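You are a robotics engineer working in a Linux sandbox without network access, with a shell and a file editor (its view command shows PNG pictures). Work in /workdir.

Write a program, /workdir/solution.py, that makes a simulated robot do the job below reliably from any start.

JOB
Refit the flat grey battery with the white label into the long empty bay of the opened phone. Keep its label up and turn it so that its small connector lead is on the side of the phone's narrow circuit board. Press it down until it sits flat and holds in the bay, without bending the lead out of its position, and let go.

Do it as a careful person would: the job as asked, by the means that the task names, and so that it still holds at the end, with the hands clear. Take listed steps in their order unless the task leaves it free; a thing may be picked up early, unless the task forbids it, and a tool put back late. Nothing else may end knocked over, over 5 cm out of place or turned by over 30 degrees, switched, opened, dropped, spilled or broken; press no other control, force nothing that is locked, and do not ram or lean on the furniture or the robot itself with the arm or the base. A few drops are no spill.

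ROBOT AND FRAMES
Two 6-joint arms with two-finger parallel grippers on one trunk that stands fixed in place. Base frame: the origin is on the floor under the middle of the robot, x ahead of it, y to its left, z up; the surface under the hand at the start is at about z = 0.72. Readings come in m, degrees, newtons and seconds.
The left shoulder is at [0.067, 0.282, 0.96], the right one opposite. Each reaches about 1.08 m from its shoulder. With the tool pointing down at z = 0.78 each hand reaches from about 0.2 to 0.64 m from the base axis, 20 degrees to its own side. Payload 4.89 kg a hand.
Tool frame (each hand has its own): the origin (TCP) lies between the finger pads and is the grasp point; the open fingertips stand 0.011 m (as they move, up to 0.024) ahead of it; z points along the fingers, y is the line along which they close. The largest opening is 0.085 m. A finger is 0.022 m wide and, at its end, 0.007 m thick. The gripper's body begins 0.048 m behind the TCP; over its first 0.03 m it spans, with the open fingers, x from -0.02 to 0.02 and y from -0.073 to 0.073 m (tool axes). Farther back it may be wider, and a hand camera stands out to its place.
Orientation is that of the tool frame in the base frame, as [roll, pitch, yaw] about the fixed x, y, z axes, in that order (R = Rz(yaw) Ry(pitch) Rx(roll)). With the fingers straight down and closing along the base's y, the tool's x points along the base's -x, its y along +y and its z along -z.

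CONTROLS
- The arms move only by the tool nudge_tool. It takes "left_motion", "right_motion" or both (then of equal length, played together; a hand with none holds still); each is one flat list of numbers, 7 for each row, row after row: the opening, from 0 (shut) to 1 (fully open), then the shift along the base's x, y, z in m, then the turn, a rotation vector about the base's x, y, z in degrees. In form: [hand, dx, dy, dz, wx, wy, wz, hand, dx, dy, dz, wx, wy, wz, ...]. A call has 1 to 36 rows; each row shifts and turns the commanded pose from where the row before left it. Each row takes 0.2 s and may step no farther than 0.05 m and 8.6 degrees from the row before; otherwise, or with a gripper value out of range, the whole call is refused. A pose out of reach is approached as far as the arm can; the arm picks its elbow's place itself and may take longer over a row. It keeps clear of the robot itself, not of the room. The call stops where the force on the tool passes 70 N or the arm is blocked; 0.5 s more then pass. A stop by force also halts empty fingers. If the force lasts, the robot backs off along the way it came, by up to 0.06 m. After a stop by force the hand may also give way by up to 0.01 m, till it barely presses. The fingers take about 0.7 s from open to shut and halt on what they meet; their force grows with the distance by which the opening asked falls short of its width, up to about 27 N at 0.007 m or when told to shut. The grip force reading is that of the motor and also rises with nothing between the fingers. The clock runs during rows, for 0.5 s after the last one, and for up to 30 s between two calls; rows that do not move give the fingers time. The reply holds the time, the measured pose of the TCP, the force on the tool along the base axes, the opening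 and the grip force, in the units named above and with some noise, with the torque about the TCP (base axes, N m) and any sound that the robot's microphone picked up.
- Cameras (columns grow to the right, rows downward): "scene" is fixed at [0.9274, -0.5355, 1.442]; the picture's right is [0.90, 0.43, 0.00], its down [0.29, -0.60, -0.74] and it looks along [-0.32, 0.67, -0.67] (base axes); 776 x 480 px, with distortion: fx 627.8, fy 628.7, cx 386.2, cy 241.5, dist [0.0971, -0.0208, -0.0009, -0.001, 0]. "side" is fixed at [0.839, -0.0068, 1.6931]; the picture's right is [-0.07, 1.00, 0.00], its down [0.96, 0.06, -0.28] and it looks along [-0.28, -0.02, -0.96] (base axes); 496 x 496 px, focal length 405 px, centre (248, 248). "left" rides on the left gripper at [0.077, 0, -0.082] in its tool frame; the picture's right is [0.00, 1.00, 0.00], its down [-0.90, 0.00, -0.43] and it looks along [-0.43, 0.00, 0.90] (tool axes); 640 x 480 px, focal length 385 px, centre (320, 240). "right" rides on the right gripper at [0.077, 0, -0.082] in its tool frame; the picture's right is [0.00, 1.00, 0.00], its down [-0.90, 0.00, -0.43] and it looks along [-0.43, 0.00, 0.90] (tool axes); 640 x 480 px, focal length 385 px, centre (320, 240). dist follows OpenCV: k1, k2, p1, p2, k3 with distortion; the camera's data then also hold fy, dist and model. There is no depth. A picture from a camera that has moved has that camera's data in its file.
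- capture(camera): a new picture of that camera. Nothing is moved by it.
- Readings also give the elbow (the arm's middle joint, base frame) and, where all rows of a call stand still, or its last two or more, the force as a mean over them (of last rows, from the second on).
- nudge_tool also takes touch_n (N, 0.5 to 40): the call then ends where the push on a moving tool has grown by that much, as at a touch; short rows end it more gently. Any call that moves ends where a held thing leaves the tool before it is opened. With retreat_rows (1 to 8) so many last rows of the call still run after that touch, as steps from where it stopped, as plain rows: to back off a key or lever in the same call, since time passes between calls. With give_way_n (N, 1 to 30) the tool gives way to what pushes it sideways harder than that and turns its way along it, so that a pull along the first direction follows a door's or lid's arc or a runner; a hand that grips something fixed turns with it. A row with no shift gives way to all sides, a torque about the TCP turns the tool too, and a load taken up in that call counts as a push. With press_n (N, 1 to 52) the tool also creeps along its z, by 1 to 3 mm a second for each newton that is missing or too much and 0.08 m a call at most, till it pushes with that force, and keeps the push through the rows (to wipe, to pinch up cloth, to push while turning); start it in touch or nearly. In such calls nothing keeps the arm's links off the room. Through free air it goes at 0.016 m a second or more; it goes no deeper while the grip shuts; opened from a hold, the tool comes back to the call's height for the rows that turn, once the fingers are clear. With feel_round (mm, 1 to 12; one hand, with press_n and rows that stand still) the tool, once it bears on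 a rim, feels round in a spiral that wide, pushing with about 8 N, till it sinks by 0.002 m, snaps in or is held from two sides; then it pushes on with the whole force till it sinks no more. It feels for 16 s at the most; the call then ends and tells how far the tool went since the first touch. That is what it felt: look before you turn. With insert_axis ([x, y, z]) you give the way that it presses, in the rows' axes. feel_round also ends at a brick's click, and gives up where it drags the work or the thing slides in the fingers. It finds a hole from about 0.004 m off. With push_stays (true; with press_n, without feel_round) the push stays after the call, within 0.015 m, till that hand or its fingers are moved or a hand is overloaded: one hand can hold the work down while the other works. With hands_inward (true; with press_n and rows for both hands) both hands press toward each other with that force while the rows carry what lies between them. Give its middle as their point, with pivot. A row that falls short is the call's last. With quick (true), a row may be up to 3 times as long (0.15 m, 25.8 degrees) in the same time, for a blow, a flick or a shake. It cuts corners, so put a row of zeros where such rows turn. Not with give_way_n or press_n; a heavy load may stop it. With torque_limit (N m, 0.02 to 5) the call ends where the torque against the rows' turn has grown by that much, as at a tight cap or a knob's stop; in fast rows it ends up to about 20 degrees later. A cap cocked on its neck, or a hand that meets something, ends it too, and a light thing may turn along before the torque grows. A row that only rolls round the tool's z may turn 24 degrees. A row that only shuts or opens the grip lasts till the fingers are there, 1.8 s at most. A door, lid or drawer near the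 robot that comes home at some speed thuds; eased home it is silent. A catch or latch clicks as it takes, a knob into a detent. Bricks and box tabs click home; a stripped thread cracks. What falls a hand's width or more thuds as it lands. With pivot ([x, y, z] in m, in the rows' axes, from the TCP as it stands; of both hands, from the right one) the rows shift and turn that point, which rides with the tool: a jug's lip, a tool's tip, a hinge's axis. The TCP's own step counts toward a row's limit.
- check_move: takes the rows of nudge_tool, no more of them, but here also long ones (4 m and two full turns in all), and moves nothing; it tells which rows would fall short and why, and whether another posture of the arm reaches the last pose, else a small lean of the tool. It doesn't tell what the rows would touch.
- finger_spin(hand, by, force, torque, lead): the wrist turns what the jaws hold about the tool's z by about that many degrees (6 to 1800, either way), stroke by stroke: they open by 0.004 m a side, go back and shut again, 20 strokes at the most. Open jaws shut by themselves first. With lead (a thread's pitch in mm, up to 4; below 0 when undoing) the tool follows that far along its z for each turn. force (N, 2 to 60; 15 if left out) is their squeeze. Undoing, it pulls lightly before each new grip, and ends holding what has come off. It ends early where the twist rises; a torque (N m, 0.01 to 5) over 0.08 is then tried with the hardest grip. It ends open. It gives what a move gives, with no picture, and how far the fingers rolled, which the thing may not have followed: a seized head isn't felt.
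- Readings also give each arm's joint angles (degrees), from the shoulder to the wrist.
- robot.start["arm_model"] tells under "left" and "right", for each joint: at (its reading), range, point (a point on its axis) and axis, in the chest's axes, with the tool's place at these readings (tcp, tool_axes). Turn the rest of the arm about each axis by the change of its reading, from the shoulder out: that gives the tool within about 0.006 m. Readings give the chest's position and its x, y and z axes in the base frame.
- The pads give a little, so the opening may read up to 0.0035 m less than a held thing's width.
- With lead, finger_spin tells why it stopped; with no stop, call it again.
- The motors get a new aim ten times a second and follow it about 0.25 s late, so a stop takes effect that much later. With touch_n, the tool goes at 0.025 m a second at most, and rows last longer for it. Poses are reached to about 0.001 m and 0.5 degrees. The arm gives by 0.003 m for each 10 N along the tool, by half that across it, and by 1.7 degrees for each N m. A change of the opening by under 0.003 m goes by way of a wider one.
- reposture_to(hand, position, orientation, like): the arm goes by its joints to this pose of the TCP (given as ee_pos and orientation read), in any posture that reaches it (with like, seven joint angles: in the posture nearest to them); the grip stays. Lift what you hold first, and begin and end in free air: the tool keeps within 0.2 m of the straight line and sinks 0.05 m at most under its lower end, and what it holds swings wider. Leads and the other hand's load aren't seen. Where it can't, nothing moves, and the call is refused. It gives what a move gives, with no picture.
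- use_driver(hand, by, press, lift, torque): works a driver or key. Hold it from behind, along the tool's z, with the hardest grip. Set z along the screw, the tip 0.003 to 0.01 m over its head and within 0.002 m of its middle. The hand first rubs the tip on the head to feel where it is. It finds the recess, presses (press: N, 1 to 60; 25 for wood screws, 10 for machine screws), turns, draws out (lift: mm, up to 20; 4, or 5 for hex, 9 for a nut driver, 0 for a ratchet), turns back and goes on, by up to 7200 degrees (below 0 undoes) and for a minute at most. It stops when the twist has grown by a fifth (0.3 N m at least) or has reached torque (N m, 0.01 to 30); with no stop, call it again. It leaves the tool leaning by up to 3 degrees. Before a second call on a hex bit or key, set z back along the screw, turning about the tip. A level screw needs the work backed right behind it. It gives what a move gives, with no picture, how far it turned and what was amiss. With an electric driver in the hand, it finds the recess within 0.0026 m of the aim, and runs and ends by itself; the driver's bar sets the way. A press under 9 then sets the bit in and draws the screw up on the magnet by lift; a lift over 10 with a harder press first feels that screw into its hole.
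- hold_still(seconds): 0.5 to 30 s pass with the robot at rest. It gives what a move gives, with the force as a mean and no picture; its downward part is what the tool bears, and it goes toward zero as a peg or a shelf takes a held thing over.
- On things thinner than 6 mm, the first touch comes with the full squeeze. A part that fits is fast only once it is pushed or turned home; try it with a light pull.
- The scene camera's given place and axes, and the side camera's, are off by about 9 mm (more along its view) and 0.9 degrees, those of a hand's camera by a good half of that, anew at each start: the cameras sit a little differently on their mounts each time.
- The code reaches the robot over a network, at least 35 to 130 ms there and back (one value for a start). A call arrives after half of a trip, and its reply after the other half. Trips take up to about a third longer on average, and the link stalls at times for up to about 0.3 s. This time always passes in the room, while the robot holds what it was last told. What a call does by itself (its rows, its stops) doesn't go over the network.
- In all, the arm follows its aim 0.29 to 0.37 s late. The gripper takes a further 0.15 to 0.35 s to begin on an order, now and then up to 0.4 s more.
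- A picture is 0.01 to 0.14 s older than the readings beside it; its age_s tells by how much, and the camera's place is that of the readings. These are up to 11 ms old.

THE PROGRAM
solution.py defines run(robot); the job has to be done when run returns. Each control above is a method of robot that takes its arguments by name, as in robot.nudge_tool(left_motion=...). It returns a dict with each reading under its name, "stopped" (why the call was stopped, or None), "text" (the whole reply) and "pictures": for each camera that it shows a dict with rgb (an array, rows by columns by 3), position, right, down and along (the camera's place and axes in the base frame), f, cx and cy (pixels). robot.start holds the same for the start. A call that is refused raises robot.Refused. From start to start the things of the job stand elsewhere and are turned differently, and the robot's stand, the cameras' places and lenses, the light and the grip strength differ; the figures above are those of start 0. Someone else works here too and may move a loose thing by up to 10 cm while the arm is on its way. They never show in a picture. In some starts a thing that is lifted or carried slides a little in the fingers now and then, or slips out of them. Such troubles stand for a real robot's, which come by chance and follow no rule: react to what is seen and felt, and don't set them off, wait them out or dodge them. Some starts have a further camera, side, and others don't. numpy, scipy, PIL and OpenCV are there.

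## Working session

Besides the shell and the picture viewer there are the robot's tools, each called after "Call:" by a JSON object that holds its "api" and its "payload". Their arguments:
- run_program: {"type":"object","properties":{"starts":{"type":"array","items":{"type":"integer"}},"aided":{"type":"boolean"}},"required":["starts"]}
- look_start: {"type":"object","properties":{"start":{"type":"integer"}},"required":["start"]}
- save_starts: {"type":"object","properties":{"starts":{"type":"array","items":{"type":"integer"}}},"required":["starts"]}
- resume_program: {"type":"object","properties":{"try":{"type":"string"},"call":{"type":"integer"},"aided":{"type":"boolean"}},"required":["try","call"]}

Start 0 reads:
time_s: 0.0
left_ee_pos: [0.5096, 0.3092, 0.9936]
left_orientation: [180.0, 0.0, -180.0]
left_force: [0.4, -0.4, -0.3]
left_torque: [-0.03, -0.02, 0.01]
left_opening: 0.0852
left_gripper_force: 0.0
left_joint angles: [-3.0, -2.6, 0.0, 114.9, 112.3, 90.0, -3.0]
left_elbow: [0.0413, 0.4096, 1.3834]
right_ee_pos: [0.5098, -0.2335, 0.9445]
right_orientation: [180.0, 0.0, 180.0]
right_force: [0.2, -0.8, 0.5]
right_torque: [0.01, 0.03, 0.03]
right_opening: 0.0855
right_gripper_force: 0.0
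right_joint angles: [6.6, 4.0, 0.0, 116.3, 120.3, 90.0, 6.6]
right_elbow: [0.0869, -0.4091, 1.3828]
chest position: [-0.0001, 0.0, 0.96]
chest axes: [[1.0, 0.0, 0.0], [0.0, 1.0, 0.0], [0.0, 0.0, 1.0]]
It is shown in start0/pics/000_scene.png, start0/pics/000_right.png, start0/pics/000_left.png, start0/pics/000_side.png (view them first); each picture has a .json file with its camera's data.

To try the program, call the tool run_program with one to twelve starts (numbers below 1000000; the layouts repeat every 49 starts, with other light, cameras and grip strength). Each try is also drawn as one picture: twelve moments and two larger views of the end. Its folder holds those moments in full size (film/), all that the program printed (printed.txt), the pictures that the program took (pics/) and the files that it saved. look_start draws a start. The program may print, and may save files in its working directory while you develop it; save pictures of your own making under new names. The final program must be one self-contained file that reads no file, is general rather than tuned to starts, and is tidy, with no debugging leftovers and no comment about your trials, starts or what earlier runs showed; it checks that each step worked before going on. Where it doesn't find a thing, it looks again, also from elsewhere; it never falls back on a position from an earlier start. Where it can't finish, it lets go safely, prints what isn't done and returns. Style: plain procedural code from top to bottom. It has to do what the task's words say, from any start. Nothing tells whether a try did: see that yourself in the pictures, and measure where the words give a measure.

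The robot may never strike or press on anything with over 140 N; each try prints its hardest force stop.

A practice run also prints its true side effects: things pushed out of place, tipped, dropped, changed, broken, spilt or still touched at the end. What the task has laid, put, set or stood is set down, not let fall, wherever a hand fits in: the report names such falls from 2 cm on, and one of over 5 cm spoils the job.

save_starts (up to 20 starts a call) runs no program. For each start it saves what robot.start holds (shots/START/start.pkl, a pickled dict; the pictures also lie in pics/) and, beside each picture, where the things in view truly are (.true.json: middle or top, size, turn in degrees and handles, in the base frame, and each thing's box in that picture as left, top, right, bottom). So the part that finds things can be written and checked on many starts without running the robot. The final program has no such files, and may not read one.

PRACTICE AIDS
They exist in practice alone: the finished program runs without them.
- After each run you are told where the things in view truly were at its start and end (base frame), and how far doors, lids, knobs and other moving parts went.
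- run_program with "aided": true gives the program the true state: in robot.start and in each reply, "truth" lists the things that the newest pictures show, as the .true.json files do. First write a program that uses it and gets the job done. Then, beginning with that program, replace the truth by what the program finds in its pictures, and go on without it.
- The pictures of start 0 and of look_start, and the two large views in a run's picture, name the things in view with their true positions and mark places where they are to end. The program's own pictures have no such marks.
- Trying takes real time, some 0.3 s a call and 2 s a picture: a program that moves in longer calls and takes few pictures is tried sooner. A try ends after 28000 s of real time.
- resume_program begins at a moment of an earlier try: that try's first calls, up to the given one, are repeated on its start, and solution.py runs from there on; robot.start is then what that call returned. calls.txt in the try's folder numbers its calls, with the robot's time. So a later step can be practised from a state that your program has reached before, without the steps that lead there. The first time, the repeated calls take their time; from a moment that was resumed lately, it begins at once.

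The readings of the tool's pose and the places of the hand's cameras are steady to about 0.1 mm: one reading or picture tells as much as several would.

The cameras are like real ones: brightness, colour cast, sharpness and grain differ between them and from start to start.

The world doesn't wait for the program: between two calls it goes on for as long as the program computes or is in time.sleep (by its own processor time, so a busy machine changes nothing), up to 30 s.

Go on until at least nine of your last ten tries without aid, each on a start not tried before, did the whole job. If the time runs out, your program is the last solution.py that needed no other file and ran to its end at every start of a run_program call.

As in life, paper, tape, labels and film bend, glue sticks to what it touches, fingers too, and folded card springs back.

```bash
cd /workdir; ls -laR . | head -50; for f in start0/pics/*.json; do echo $f; cat $f; echo; done
```

```text
.:
total 16
drwxr-xr-x  4 agent agent 4096 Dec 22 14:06 .
drwxr-xr-x 22 root  root  4096 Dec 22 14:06 ..
drwxr-xr-x  2 agent agent 4096 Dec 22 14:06 pics
drwxr-xr-x  3 agent agent 4096 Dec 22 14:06 start0

./pics:
total 8
drwxr-xr-x 2 agent agent 4096 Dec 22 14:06 .
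drwxr-xr-x 4 agent agent 4096 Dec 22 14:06 ..

./start0:
total 12
drwxr-xr-x 3 agent agent 4096 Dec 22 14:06 .
drwxr-xr-x 4 agent agent 4096 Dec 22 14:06 ..
drwxr-xr-x 2 agent agent 4096 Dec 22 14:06 pics

./start0/pics:
total 1608
drwxr-xr-x 2 agent agent   4096 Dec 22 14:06 .
drwxr-xr-x 3 agent agent   4096 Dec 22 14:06 ..
-rw-r--r-- 1 agent agent    194 Jan  1  1970 000_left.json
-rw-r--r-- 1 agent agent 370560 Jan  1  1970 000_left.png
-rw-r--r-- 1 agent agent    195 Jan  1  1970 000_right.json
-rw-r--r-- 1 agent agent 343704 Jan  1  1970 000_right.png
-rw-r--r-- 1 agent agent    275 Jan  1  1970 000_scene.json
-rw-r--r-- 1 agent agent 533517 Jan  1  1970 000_scene.png
-rw-r--r-- 1 agent agent    198 Jan  1  1970 000_side.json
-rw-r--r-- 1 agent agent 365201 Jan  1  1970 000_side.png
start0/pics/000_left.json
{"position": [0.4332, 0.3095, 1.0756], "right": [-0.0029, 1.0, -0.0004], "down": [0.903, 0.0028, 0.4296], "along": [0.4296, 0.0008, -0.903], "f": 384.7, "cx": 320.0, "cy": 240.0, "age_s": 0.023}
start0/pics/000_right.json
{"position": [0.4321, -0.2329, 1.0259], "right": [-0.0029, 1.0, -0.0005], "down": [0.903, 0.0029, 0.4298], "along": [0.4298, 0.0009, -0.903], "f": 384.7, "cx": 320.0, "cy": 240.0, "age_s": 0.038}
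start0/pics/000_scene.json
{"position": [0.9274, -0.5355, 1.442], "right": [0.9038, 0.428, 0.0], "down": [0.2858, -0.6035, -0.7443], "along": [-0.3186, 0.6727, -0.6678], "f": 627.8, "cx": 386.2, "cy": 241.5, "fy": 628.7, "dist": [0.0971, -0.0208, -0.0009, -0.001, 0], "model": "radial", "age_s": 0.106}
start0/pics/000_side.json
{"position": [0.839, -0.0068, 1.6931], "right": [-0.0662, 0.9978, 0.0], "down": [0.9566, 0.0634, -0.2846], "along": [-0.2839, -0.0188, -0.9587], "f": 404.8, "cx": 248.0, "cy": 248.0, "age_s": 0.099}
```

View /workdir/start0/pics/000_scene.png

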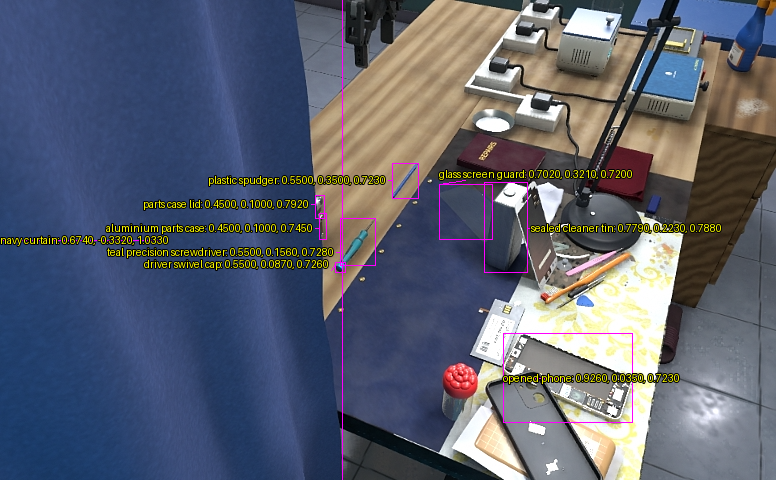

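View /workdir/start0/pics/000_right.png

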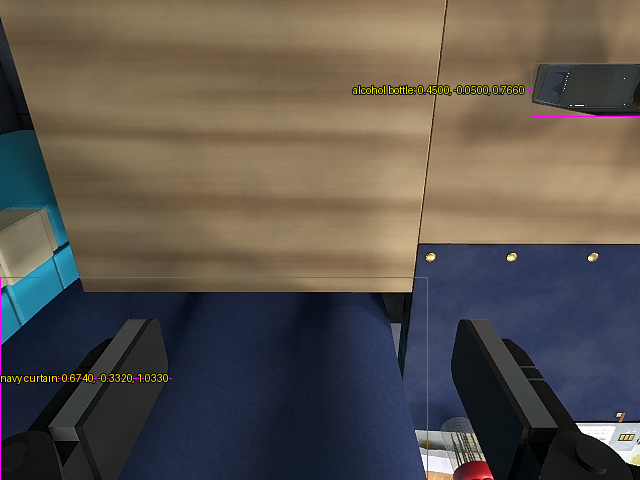

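View /workdir/start0/pics/000_left.png

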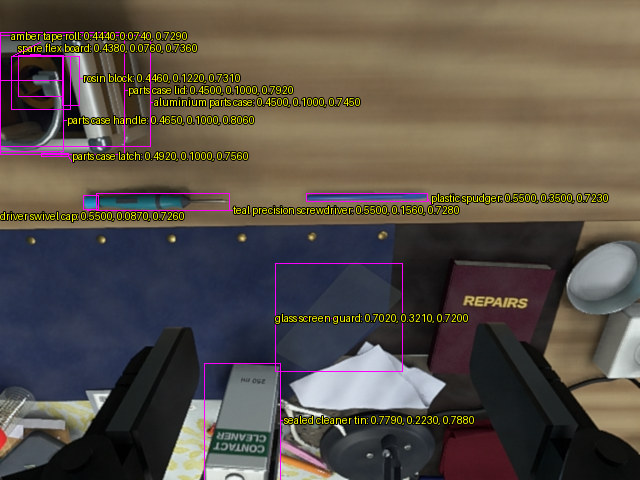

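View /workdir/start0/pics/000_side.png

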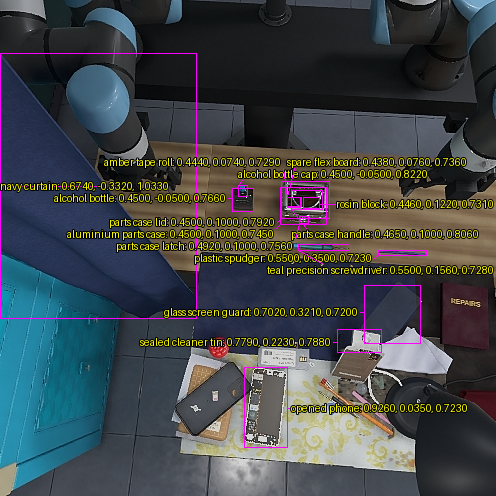

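Call:
{"api": "save_starts", "payload": {"starts": [0,1,2,3,4,5,6,7,8,9,10,11,12,13,14,15,16,17,18,19]}}

```text
shots/0: start.pkl, pics/000_scene.true.json, pics/000_right.true.json, pics/000_left.true.json, pics/000_side.true.json
shots/1: start.pkl, pics/000_scene.true.json, pics/000_right.true.json, pics/000_left.true.json, pics/000_side.true.json
shots/2: start.pkl, pics/000_scene.true.json, pics/000_right.true.json, pics/000_left.true.json, pics/000_side.true.json
shots/3: start.pkl, pics/000_scene.true.json, pics/000_right.true.json, pics/000_left.true.json, pics/000_side.true.json
shots/4: start.pkl, pics/000_scene.true.json, pics/000_right.true.json, pics/000_left.true.json, pics/000_side.true.json
shots/5: start.pkl, pics/000_scene.true.json, pics/000_right.true.json, pics/000_left.true.json, pics/000_side.true.json
shots/6: start.pkl, pics/000_scene.true.json, pics/000_right.true.json, pics/000_left.true.json, pics/000_side.true.json
shots/7: start.pkl, pics/000_scene.true.json, pics/000_right.true.json, pics/000_left.true.json, pics/000_side.true.json
shots/8: start.pkl, pics/000_scene.true.json, pics/000_right.true.json, pics/000_left.true.json, pics/000_side.true.json
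shots/9: start.pkl, pics/000_scene.true.json, pics/000_right.true.json, pics/000_left.true.json, pics/000_side.true.json
shots/10: start.pkl, pics/000_scene.true.json, pics/000_right.true.json, pics/000_left.true.json, pics/000_side.true.json
shots/11: start.pkl, pics/000_scene.true.json, pics/000_right.true.json, pics/000_left.true.json, pics/000_side.true.json
shots/12: start.pkl, pics/000_scene.true.json, pics/000_right.true.json, pics/000_left.true.json, pics/000_side.true.json
shots/13: start.pkl, pics/000_scene.true.json, pics/000_right.true.json, pics/000_left.true.json, pics/000_side.true.json
shots/14: start.pkl, pics/000_scene.true.json, pics/000_right.true.json, pics/000_left.true.json, pics/000_side.true.json
shots/15: start.pkl, pics/000_scene.true.json, pics/000_right.true.json, pics/000_left.true.json, pics/000_side.true.json
shots/16: start.pkl, pics/000_scene.true.json, pics/000_right.true.json, pics/000_left.true.json, pics/000_side.true.json
shots/17: start.pkl, pics/000_scene.true.json, pics/000_right.true.json, pics/000_left.true.json, pics/000_side.true.json
shots/18: start.pkl, pics/000_scene.true.json, pics/000_right.true.json, pics/000_left.true.json, pics/000_side.true.json
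shots/19: start.pkl, pics/000_scene.true.json, pics/000_right.true.json, pics/000_left.true.json, pics/000_side.true.json
```

```bash
cd /workdir; ls -R shots | head -40; nproc; free -g; python3 -c "import cv2, scipy, numpy, sys; print(cv2.__version__, scipy.__version__, numpy.__version__, sys.version)"; pip list 2>/dev/null
```

```text
shots:
0
1
10
11
12
13
14
15
16
17
18
19
2
3
4
5
6
7
8
9

shots/0:
pics
start.pkl

shots/0/pics:
000_left.json
000_left.png
000_left.true.json
000_right.json
000_right.png
000_right.true.json
000_scene.json
000_scene.png
000_scene.true.json
000_side.json
000_side.png
000_side.true.json

2
               total        used        free      shared  buff/cache   available
Mem:               3           0           3           0           0           3
Swap:              0           0           0
4.12.0 1.16.1 2.3.5 3.13.15 (main, Aug  5 2026, 12:25:43) [GCC 15.3.0]
```

```bash
cd /workdir; cat shots/0/pics/000_scene.true.json; echo; cat shots/0/pics/000_side.true.json; echo; python3 -c "
import pickle
d=pickle.load(open('shots/0/start.pkl','rb'))
for k,v in d.items():
    if k=='pictures':
        for c,p in v.items(): print(c,{a:(b.shape if a=='rgb' else b) for a,b in p.items()})
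    else: print(k,repr(v))
"
```

```text
{"time_s": 0.0, "things": [{"name": "opened phone", "centre": [0.926, 0.035, 0.723], "size": [0.159, 0.079, 0.007], "yaw": -4.0, "tilt": 0, "foot_top_z": [0.72, 0.727], "box": [503, 333, 632, 422]}, {"name": "navy curtain", "centre": [0.674, -0.332, 1.033], "corners": [[0.658, -0.184, 1.033], [0.655, -0.506, 0.528], [0.666, -0.509, 1.702], [0.687, -0.155, 1.91]], "top_z": 1.91, "own_corners": [[0.654, -0.499, 0.153], [0.683, -0.158, 0.154], [0.687, -0.155, 1.91], [0.669, -0.5, 1.91]], "lies_open": 0.02, "box": [-17, -9, 342, 491]}, {"name": "alcohol bottle cap", "centre": [0.45, -0.05, 0.822], "size": [0.022, 0.022, 0.02], "yaw": 90.0, "tilt": 0, "foot_top_z": [0.812, 0.832]}, {"name": "alcohol bottle", "centre": [0.45, -0.05, 0.766], "size": [0.05, 0.028, 0.092], "yaw": 90.0, "tilt": 0, "foot_top_z": [0.72, 0.812]}, {"name": "plastic spudger", "centre": [0.55, 0.35, 0.723], "size": [0.116, 0.006, 0.006], "yaw": 90.0, "tilt": 0, "foot_top_z": [0.72, 0.726], "box": [392, 163, 418, 198]}, {"name": "parts case handle", "centre": [0.465, 0.1, 0.806], "handles": [[0.482, 0.1, 0.806]], "moves": "turns", "axis": [0.0, -1.0, 0.0], "pivot": [0.439, 0.1, 0.806], "now": -0.0, "shut_open": [0.0, 178.0]}, {"name": "parts case lid", "centre": [0.45, 0.1, 0.792], "handles": [[0.488, 0.13, 0.788]], "moves": "turns", "axis": [0.0, -1.0, 0.0], "pivot": [0.411, 0.1, 0.77], "now": -0.0, "shut_open": [0.0, 100.0], "box": [315, 195, 324, 218]}, {"name": "parts case latch", "centre": [0.492, 0.1, 0.756], "handles": [[0.493, 0.1, 0.778]], "moves": "turns", "axis": [0.0, 1.0, 0.0], "pivot": [0.491, 0.1, 0.742], "now": 0.0, "shut_open": [0.0, 80.0]}, {"name": "teal precision screwdriver", "centre": [0.55, 0.156, 0.728], "size": [0.124, 0.015, 0.015], "yaw":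 90.0, "tilt": 1, "foot_top_z": [0.719, 0.736], "box": [340, 218, 375, 265]}, {"name": "rosin block", "centre": [0.446, 0.122, 0.731], "size": [0.036, 0.046, 0.016], "yaw": 95.0, "tilt": 0, "foot_top_z": [0.723, 0.739]}, {"name": "glass screen guard", "centre": [0.702, 0.321, 0.72], "size": [0.152, 0.072, 0.001], "yaw": 142.0, "tilt": 0, "foot_top_z": [0.72, 0.721], "box": [439, 184, 492, 239]}, {"name": "aluminium parts case", "centre": [0.45, 0.1, 0.745], "size": [0.108, 0.076, 0.05], "yaw": 90.0, "tilt": 0, "foot_top_z": [0.72, 0.77], "box": [319, 213, 326, 239]}, {"name": "driver swivel cap", "centre": [0.55, 0.087, 0.726], "moves": "turns", "axis": [0.0, 1.0, 0.02], "pivot": [0.55, 0.088, 0.726], "now": 0.0, "shut_open": [0.0, 360.0], "box": [335, 262, 345, 272]}, {"name": "sealed cleaner tin", "centre": [0.779, 0.223, 0.788], "size": [0.058, 0.04, 0.136], "yaw": 83.0, "tilt": 0, "foot_top_z": [0.72, 0.856], "box": [484, 182, 527, 272]}, {"name": "spare flex board", "centre": [0.438, 0.076, 0.736], "size": [0.038, 0.018, 0.002], "yaw": 113.0, "tilt": 0, "foot_top_z": [0.735, 0.737]}, {"name": "amber tape roll", "centre": [0.444, 0.074, 0.729], "size": [0.04, 0.039, 0.012], "yaw": 87.0, "tilt": 0, "foot_top_z": [0.723, 0.735]}]}
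{"time_s": 0.0, "things": [{"name": "opened phone", "centre": [0.926, 0.035, 0.723], "size": [0.159, 0.079, 0.007], "yaw": -4.0, "tilt": 0, "foot_top_z": [0.72, 0.727], "box": [244, 367, 287, 447]}, {"name": "navy curtain", "centre": [0.674, -0.332, 1.033], "corners": [[0.658, -0.184, 1.033], [0.655, -0.506, 0.528], [0.666, -0.509, 1.702], [0.687, -0.155, 1.91]], "top_z": 1.91, "own_corners": [[0.654, -0.499, 0.153], [0.683, -0.158, 0.154], [0.687, -0.155, 1.91], [0.669, -0.5, 1.91]], "lies_open": 0.02, "box": [0, 53, 196, 318]}, {"name": "alcohol bottle cap", "centre": [0.45, -0.05, 0.822], "size": [0.022, 0.022, 0.02], "yaw": 90.0, "tilt": 0, "foot_top_z": [0.812, 0.832], "box": [238, 185, 247, 196]}, {"name": "alcohol bottle", "centre": [0.45, -0.05, 0.766], "size": [0.05, 0.028, 0.092], "yaw": 90.0, "tilt": 0, "foot_top_z": [0.72, 0.812], "box": [232, 188, 253, 211]}, {"name": "plastic spudger", "centre": [0.55, 0.35, 0.723], "size": [0.116, 0.006, 0.006], "yaw": 90.0, "tilt": 0, "foot_top_z": [0.72, 0.726], "box": [378, 250, 426, 255]}, {"name": "parts case handle", "centre": [0.465, 0.1, 0.806], "handles": [[0.482, 0.1, 0.806]], "moves": "turns", "axis": [0.0, -1.0, 0.0], "pivot": [0.439, 0.1, 0.806], "now": -0.0, "shut_open": [0.0, 178.0], "box": [291, 190, 322, 209]}, {"name": "parts case lid", "centre": [0.45, 0.1, 0.792], "handles": [[0.488, 0.13, 0.788]], "moves": "turns", "axis": [0.0, -1.0, 0.0], "pivot": [0.411, 0.1, 0.77], "now": -0.0, "shut_open": [0.0, 100.0], "box": [281, 181, 329, 218]}, {"name": "parts case latch", "centre": [0.492, 0.1, 0.756], "handles": [[0.493, 0.1, 0.778]], "moves": "turns", "axis": [0.0, 1.0, 0.0], "pivot": [0.491, 0.1, 0.742], "now": 0.0, "shut_open": [0.0, 80.0], "box": [299, 216, 308, 223]}, {"name": "teal precision screwdriver",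 "centre": [0.55, 0.156, 0.728], "size": [0.124, 0.015, 0.015], "yaw": 90.0, "tilt": 1, "foot_top_z": [0.719, 0.736], "box": [298, 244, 349, 250]}, {"name": "rosin block", "centre": [0.446, 0.122, 0.731], "size": [0.036, 0.046, 0.016], "yaw": 95.0, "tilt": 0, "foot_top_z": [0.723, 0.739], "box": [303, 197, 319, 208]}, {"name": "glass screen guard", "centre": [0.702, 0.321, 0.72], "size": [0.152, 0.072, 0.001], "yaw": 142.0, "tilt": 0, "foot_top_z": [0.72, 0.721], "box": [364, 285, 420, 343]}, {"name": "aluminium parts case", "centre": [0.45, 0.1, 0.745], "size": [0.108, 0.076, 0.05], "yaw": 90.0, "tilt": 0, "foot_top_z": [0.72, 0.77], "box": [280, 187, 326, 224]}, {"name": "driver swivel cap", "centre": [0.55, 0.087, 0.726], "moves": "turns", "axis": [0.0, 1.0, 0.02], "pivot": [0.55, 0.088, 0.726], "now": 0.0, "shut_open": [0.0, 360.0]}, {"name": "sealed cleaner tin", "centre": [0.779, 0.223, 0.788], "size": [0.058, 0.04, 0.136], "yaw": 83.0, "tilt": 0, "foot_top_z": [0.72, 0.856], "box": [337, 329, 381, 352]}, {"name": "spare flex board", "centre": [0.438, 0.076, 0.736], "size": [0.038, 0.018, 0.002], "yaw": 113.0, "tilt": 0, "foot_top_z": [0.735, 0.737], "box": [287, 197, 301, 206]}, {"name": "amber tape roll", "centre": [0.444, 0.074, 0.729], "size": [0.04, 0.039, 0.012], "yaw": 87.0, "tilt": 0, "foot_top_z": [0.723, 0.735], "box": [287, 197, 300, 207]}]}
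stopped None
text 'time_s: 0.0\nleft_ee_pos: [0.5096, 0.3092, 0.9936]\nleft_orientation: [180.0, 0.0, -180.0]\nleft_force: [0.4, -0.4, -0.3]\nleft_torque: [-0.03, -0.02, 0.01]\nleft_opening: 0.0852\nleft_gripper_force: 0.0\nleft_joint angles: [-3.0, -2.6, 0.0, 114.9, 112.3, 90.0, -3.0]\nleft_elbow: [0.0413, 0.4096, 1.3834]\nright_ee_pos: [0.5098, -0.2335, 0.9445]\nright_orientation: [180.0, 0.0, 180.0]\nright_force: [0.2, -0.8, 0.5]\nright_torque: [0.01, 0.03, 0.03]\nright_opening: 0.0855\nright_gripper_force: 0.0\nright_joint angles: [6.6, 4.0, 0.0, 116.3, 120.3, 90.0, 6.6]\nright_elbow: [0.0869, -0.4091, 1.3828]\nchest position: [-0.0001, 0.0, 0.96]\nchest axes: [[1.0, 0.0, 0.0], [0.0, 1.0, 0.0], [0.0, 0.0, 1.0]]'
time_s 0.0
left_ee_pos [0.5096, 0.3092, 0.9936]
left_orientation [180.0, 0.0, -180.0]
left_force [0.4, -0.4, -0.3]
left_torque [-0.03, -0.02, 0.01]
left_opening 0.0852
left_gripper_force 0.0
left_joint angles [-3.0, -2.6, 0.0, 114.9, 112.3, 90.0, -3.0]
left_elbow [0.0413, 0.4096, 1.3834]
right_ee_pos [0.5098, -0.2335, 0.9445]
right_orientation [180.0, 0.0, 180.0]
right_force [0.2, -0.8, 0.5]
right_torque [0.01, 0.03, 0.03]
right_opening 0.0855
right_gripper_force 0.0
right_joint angles [6.6, 4.0, 0.0, 116.3, 120.3, 90.0, 6.6]
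right_elbow [0.0869, -0.4091, 1.3828]
chest position [-0.0001, 0.0, 0.96]
chest axes [[1.0, 0.0, 0.0], [0.0, 1.0, 0.0], [0.0, 0.0, 1.0]]
scene {'position': array([ 0.9274, -0.5355,  1.442 ]), 'right': array([0.9038, 0.428 , 0.    ]), 'down': array([ 0.2858, -0.6035, -0.7443]), 'along': array([-0.3186,  0.6727, -0.6678]), 'f': 627.8, 'cx': 386.2, 'cy': 241.5, 'fy': 628.7, 'dist': array([ 0.0971, -0.0208, -0.0009, -0.001 ,  0.    ]), 'model': 'radial', 'age_s': 0.106, 'rgb': (480, 776, 3)}
right {'position': array([ 0.4321, -0.2329,  1.0259]), 'right': array([-2.9e-03,  1.0e+00, -5.0e-04]), 'down': array([0.903 , 0.0029, 0.4298]), 'along': array([ 4.298e-01,  9.000e-04, -9.030e-01]), 'f': 384.7, 'cx': 320.0, 'cy': 240.0, 'age_s': 0.038, 'rgb': (480, 640, 3)}
left {'position': array([0.4332, 0.3095, 1.0756]), 'right': array([-2.9e-03,  1.0e+00, -4.0e-04]), 'down': array([0.903 , 0.0028, 0.4296]), 'along': array([ 4.296e-01,  8.000e-04, -9.030e-01]), 'f': 384.7, 'cx': 320.0, 'cy': 240.0, 'age_s': 0.023, 'rgb': (480, 640, 3)}
side {'position': array([ 0.839 , -0.0068,  1.6931]), 'right': array([-0.0662,  0.9978,  0.    ]), 'down': array([ 0.9566,  0.0634, -0.2846]), 'along': array([-0.2839, -0.0188, -0.9587]), 'f': 404.8, 'cx': 248.0, 'cy': 248.0, 'age_s': 0.099, 'rgb': (496, 496, 3)}
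arm_model {'left': {'at': [-2.96, -2.62, 0.0, 114.95, 112.33, 90.0, -2.96], 'range': [[-170.0, 170.0], [-95.0, 112.0], [0.0, 0.0], [2.0, 164.0], [-66.0, 273.0], [-170.0, 170.0], [-175.0, 175.0]], 'point': [[0.06, 0.42, 0.0], [0.0671, 0.2822, 0.0], [0.0671, 0.2822, 0.0], [0.041, 0.412, 0.4246], [0.4031, 0.4307, 0.2756], [0.4096, 0.3039, 0.2756], [0.5095, 0.3091, 0.1756]], 'axis': [[0.0, 0.0, -1.0], [-0.0517, 0.9987, 0.0], [0.0, 0.0, 0.0], [-0.0517, 0.9987, 0.0], [0.0517, -0.9987, 0.0], [0.9987, 0.0517, 0.0], [0.0, 0.0, 1.0]], 'slides': [False, False, False, False, False, False, False], 'tcp': [0.5095, 0.3091, 0.0336], 'tool_axes': [[-1.0, -0.0001, 0.0], [-0.0001, 1.0, 0.0], [0.0, 0.0, -1.0]]}, 'right': {'at': [6.56, 3.97, 0.0, 116.28, 120.25, 90.0, 6.56], 'range': [[-170.0, 170.0], [-95.0, 112.0], [0.0, 0.0], [2.0, 164.0], [-66.0, 273.0], [-170.0, 170.0], [-175.0, 175.0]], 'point': [[0.06, -0.42, 0.0], [0.0442, -0.2829, 0.0], [0.0442, -0.2829, 0.0], [0.0884, -0.4097, 0.424], [0.4248, -0.371, 0.2265], [0.4103, -0.2448, 0.2265], [0.5097, -0.2334, 0.1265]], 'axis': [[0.0, 0.0, 1.0], [-0.1142, 0.9935, 0.0], [0.0, 0.0, 0.0], [-0.1142, 0.9935, 0.0], [0.1142, -0.9935, 0.0], [-0.9935, -0.1142, 0.0], [-0.0001, 0.0, -1.0]], 'slides': [False, False, False, False, False, False, False], 'tcp': [0.5097, -0.2334, -0.0156], 'tool_axes': [[-1.0, 0.0, 0.0001], [0.0, 1.0, 0.0], [-0.0001, 0.0, -1.0]]}}
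```

```bash
cd /workdir; mkdir -p dev; cat > dev/mont.py <<'E'
import cv2,sys,numpy as np
def mont(files,out,cols,scale=1.0,labels=None):
    ims=[cv2.imread(f) if isinstance(f,str) else f for f in files]
    ims=[cv2.resize(i,None,fx=scale,fy=scale,interpolation=cv2.INTER_AREA if scale<1 else cv2.INTER_CUBIC) for i in ims]
    h=max(i.shape[0] for i in ims); w=max(i.shape[1] for i in ims)
    rows=(len(ims)+cols-1)//cols
    M=np.zeros((rows*h,cols*w,3),np.uint8)
    for k,i in enumerate(ims):
        r,c=divmod(k,cols); M[r*h:r*h+i.shape[0],c*w:c*w+i.shape[1]]=i
        if labels: cv2.putText(M,str(labels[k]),(c*w+4,r*h+18),0,0.6,(0,255,255),2)
    cv2.imwrite(out,M)
E
cd dev; python3 -c "
from mont import *
mont([f'../shots/{i}/pics/000_scene.png' for i in range(12)],'m1.png',3,0.8,list(range(12)))
mont([f'../shots/{i}/pics/000_side.png' for i in range(12)],'m2.png',4,1,list(range(12)))
"
```

```text
(no output)
```

View /workdir/dev/m1.png

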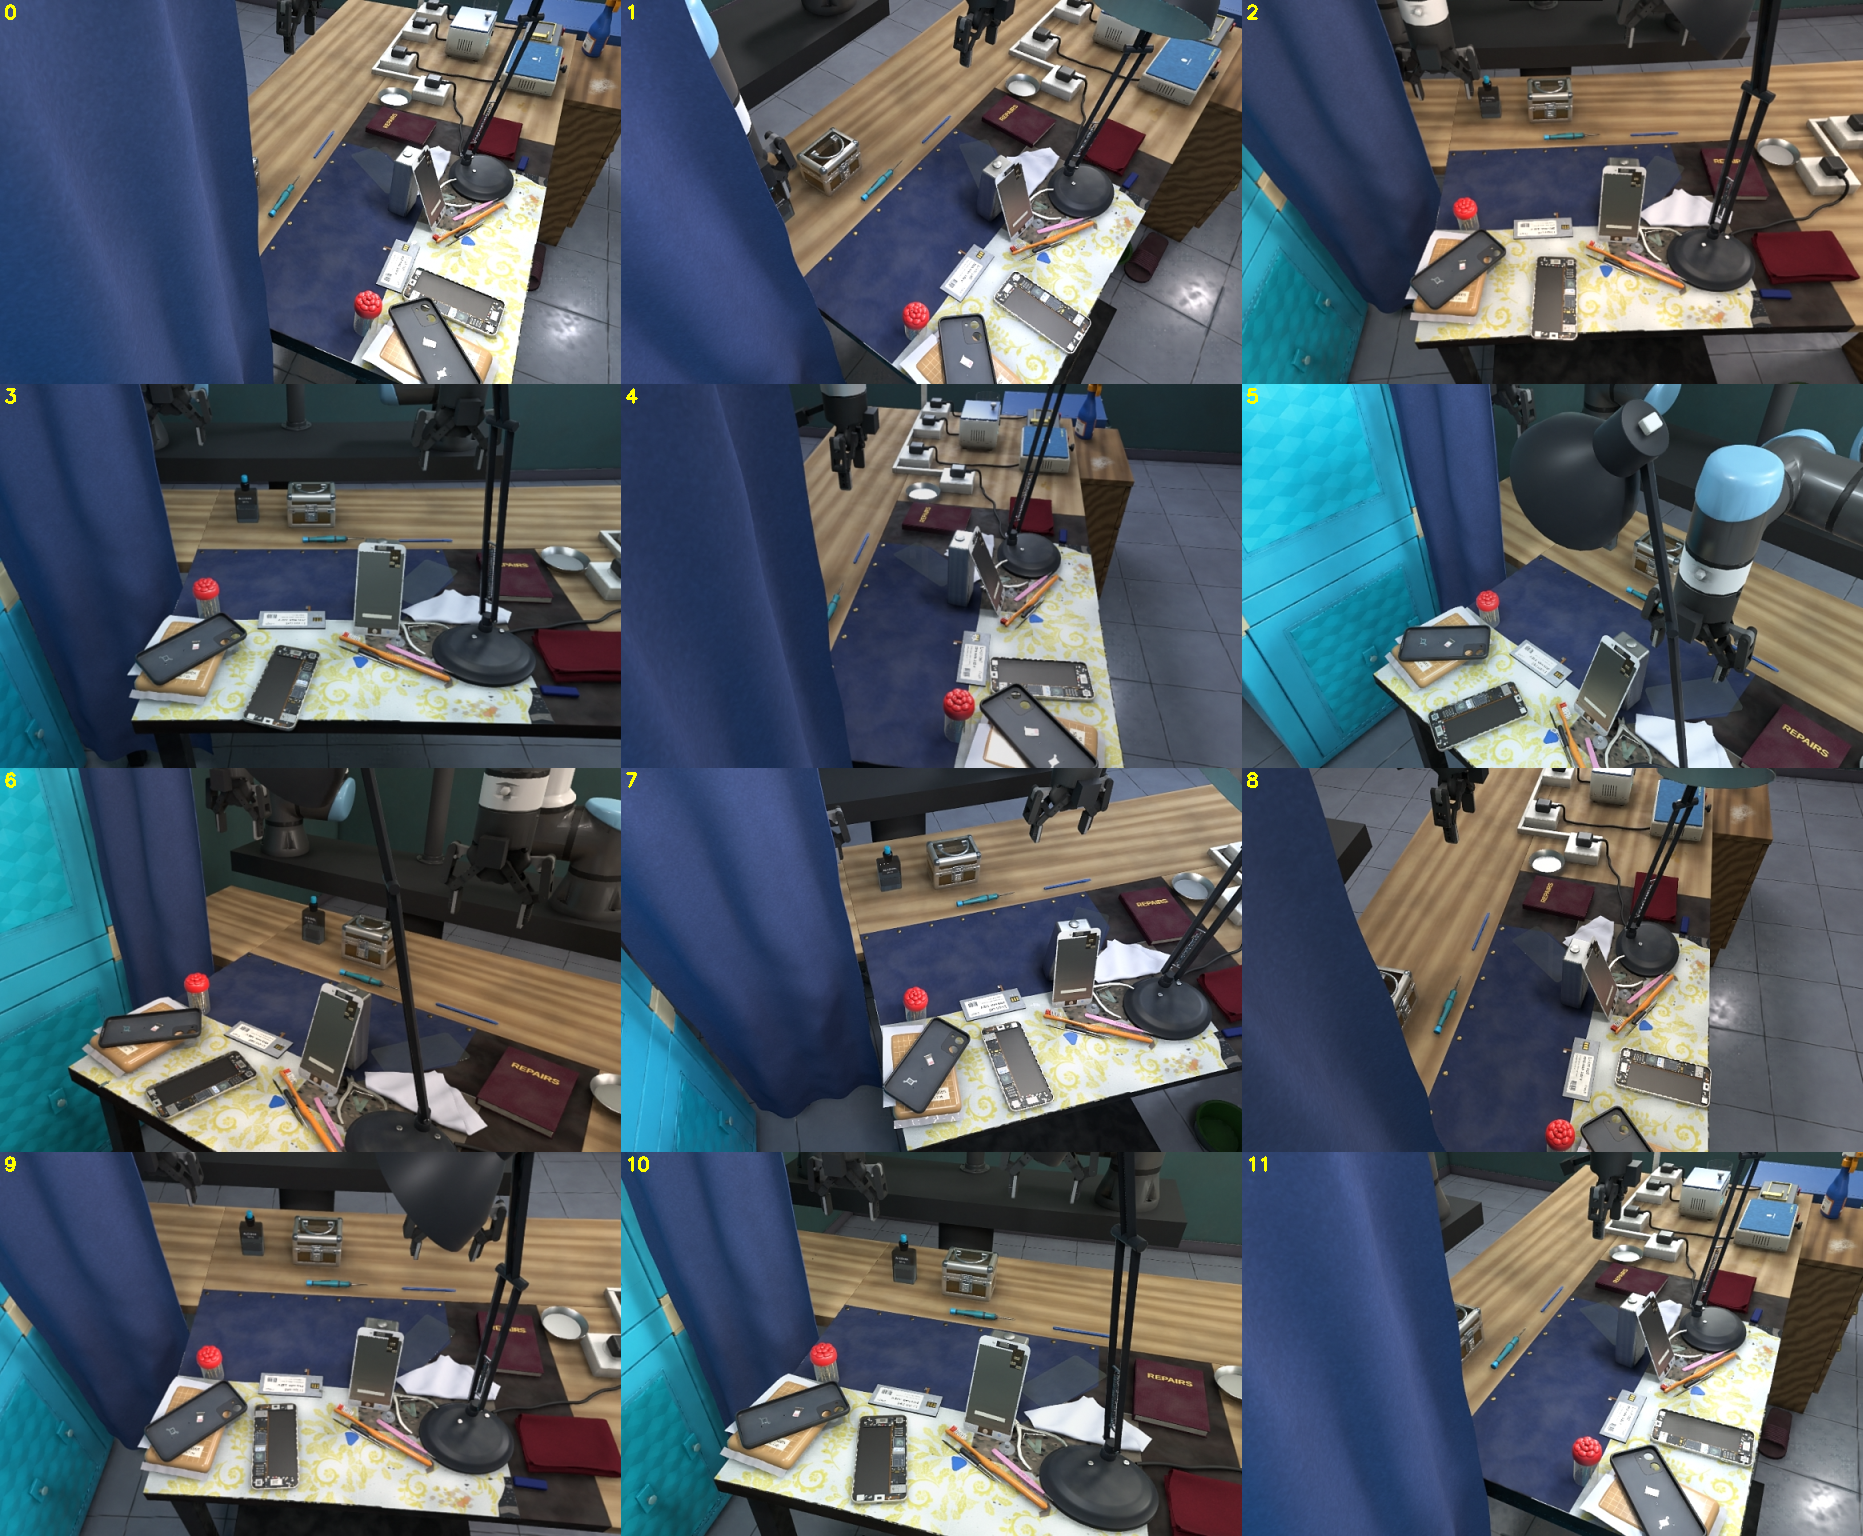

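View /workdir/dev/m2.png

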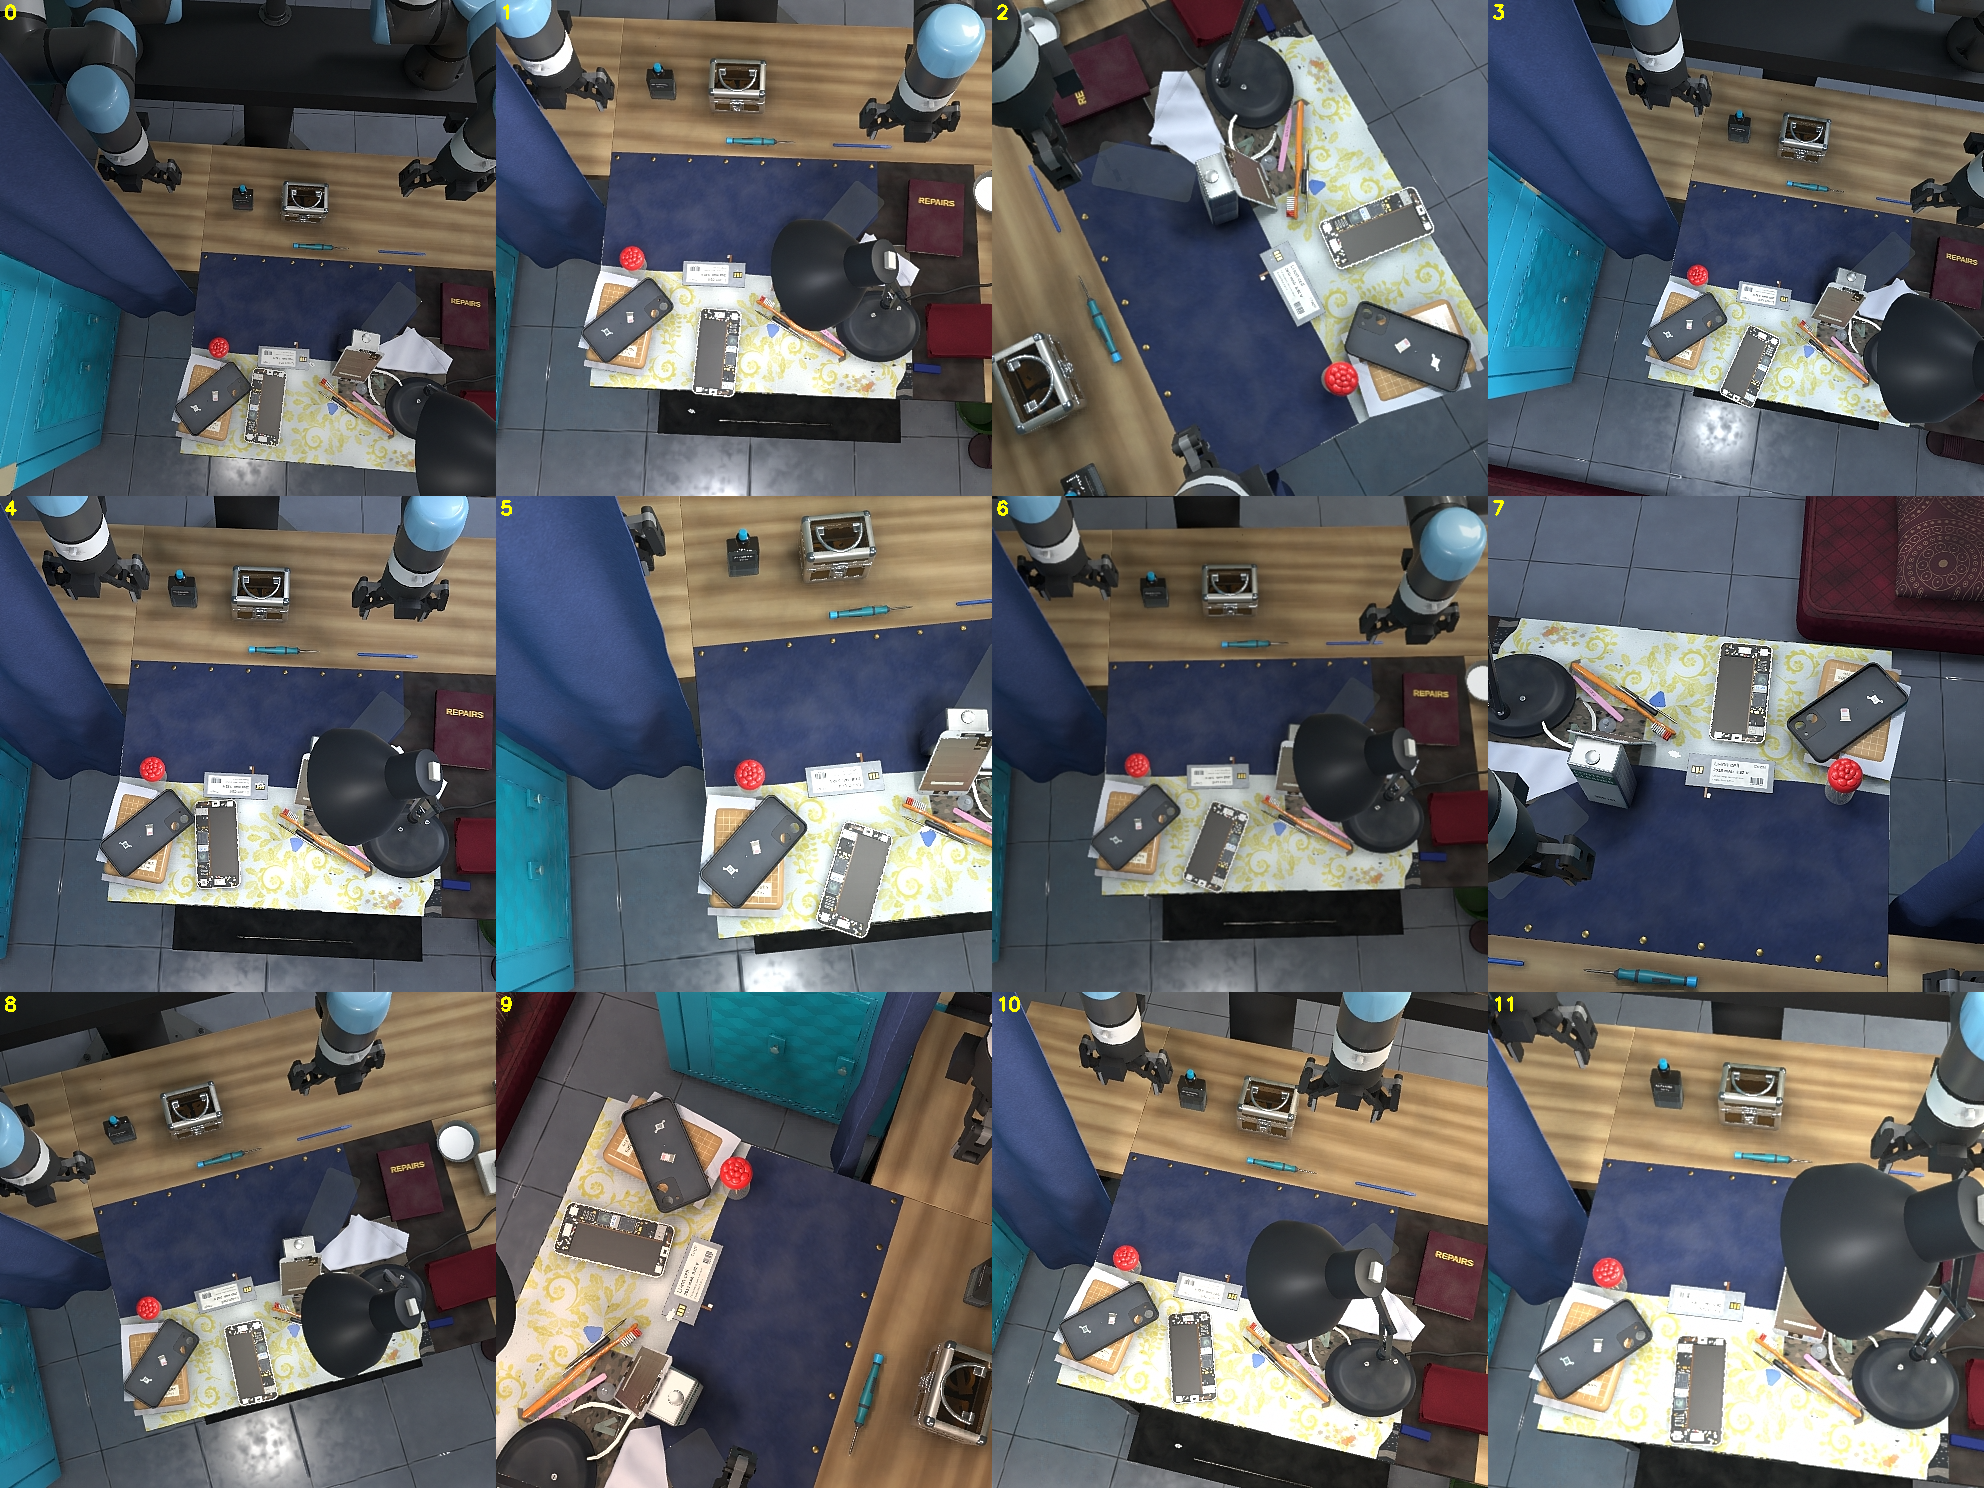

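Call:
{"api": "save_starts", "payload": {"starts": [20,21,22,23,24,25,26,27,28,29,30,31,32,33,34,35,36,37,38,39]}}

```text
shots/20: start.pkl, pics/000_scene.true.json, pics/000_right.true.json, pics/000_left.true.json, pics/000_side.true.json
shots/21: start.pkl, pics/000_scene.true.json, pics/000_right.true.json, pics/000_left.true.json, pics/000_side.true.json
shots/22: start.pkl, pics/000_scene.true.json, pics/000_right.true.json, pics/000_left.true.json, pics/000_side.true.json
shots/23: start.pkl, pics/000_scene.true.json, pics/000_right.true.json, pics/000_left.true.json, pics/000_side.true.json
shots/24: start.pkl, pics/000_scene.true.json, pics/000_right.true.json, pics/000_left.true.json, pics/000_side.true.json
shots/25: start.pkl, pics/000_scene.true.json, pics/000_right.true.json, pics/000_left.true.json, pics/000_side.true.json
shots/26: start.pkl, pics/000_scene.true.json, pics/000_right.true.json, pics/000_left.true.json, pics/000_side.true.json
shots/27: start.pkl, pics/000_scene.true.json, pics/000_right.true.json, pics/000_left.true.json, pics/000_side.true.json
shots/28: start.pkl, pics/000_scene.true.json, pics/000_right.true.json, pics/000_left.true.json, pics/000_side.true.json
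shots/29: start.pkl, pics/000_scene.true.json, pics/000_right.true.json, pics/000_left.true.json, pics/000_side.true.json
shots/30: start.pkl, pics/000_scene.true.json, pics/000_right.true.json, pics/000_left.true.json, pics/000_side.true.json
shots/31: start.pkl, pics/000_scene.true.json, pics/000_right.true.json, pics/000_left.true.json, pics/000_side.true.json
shots/32: start.pkl, pics/000_scene.true.json, pics/000_right.true.json, pics/000_left.true.json, pics/000_side.true.json
shots/33: start.pkl, pics/000_scene.true.json, pics/000_right.true.json, pics/000_left.true.json, pics/000_side.true.json
shots/34: start.pkl, pics/000_scene.true.json, pics/000_right.true.json, pics/000_left.true.json, pics/000_side.true.json
shots/35: start.pkl, pics/000_scene.true.json, pics/000_right.true.json, pics/000_left.true.json, pics/000_side.true.json
shots/36: start.pkl, pics/000_scene.true.json, pics/000_right.true.json, pics/000_left.true.json, pics/000_side.true.json
shots/37: start.pkl, pics/000_scene.true.json, pics/000_right.true.json, pics/000_left.true.json, pics/000_side.true.json
shots/38: start.pkl, pics/000_scene.true.json, pics/000_right.true.json, pics/000_left.true.json, pics/000_side.true.json
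shots/39: start.pkl, pics/000_scene.true.json, pics/000_right.true.json, pics/000_left.true.json, pics/000_side.true.json
```

Call:
{"api": "save_starts", "payload": {"starts": [40,41,42,43,44,45,46,47,48]}}

```text
shots/40: start.pkl, pics/000_scene.true.json, pics/000_right.true.json, pics/000_left.true.json, pics/000_side.true.json
shots/41: start.pkl, pics/000_scene.true.json, pics/000_right.true.json, pics/000_left.true.json, pics/000_side.true.json
shots/42: start.pkl, pics/000_scene.true.json, pics/000_right.true.json, pics/000_left.true.json, pics/000_side.true.json
shots/43: start.pkl, pics/000_scene.true.json, pics/000_right.true.json, pics/000_left.true.json, pics/000_side.true.json
shots/44: start.pkl, pics/000_scene.true.json, pics/000_right.true.json, pics/000_left.true.json, pics/000_side.true.json
shots/45: start.pkl, pics/000_scene.true.json, pics/000_right.true.json, pics/000_left.true.json, pics/000_side.true.json
shots/46: start.pkl, pics/000_scene.true.json, pics/000_right.true.json, pics/000_left.true.json, pics/000_side.true.json
shots/47: start.pkl, pics/000_scene.true.json, pics/000_right.true.json, pics/000_left.true.json, pics/000_side.true.json
shots/48: start.pkl, pics/000_scene.true.json, pics/000_right.true.json, pics/000_left.true.json, pics/000_side.true.json
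```

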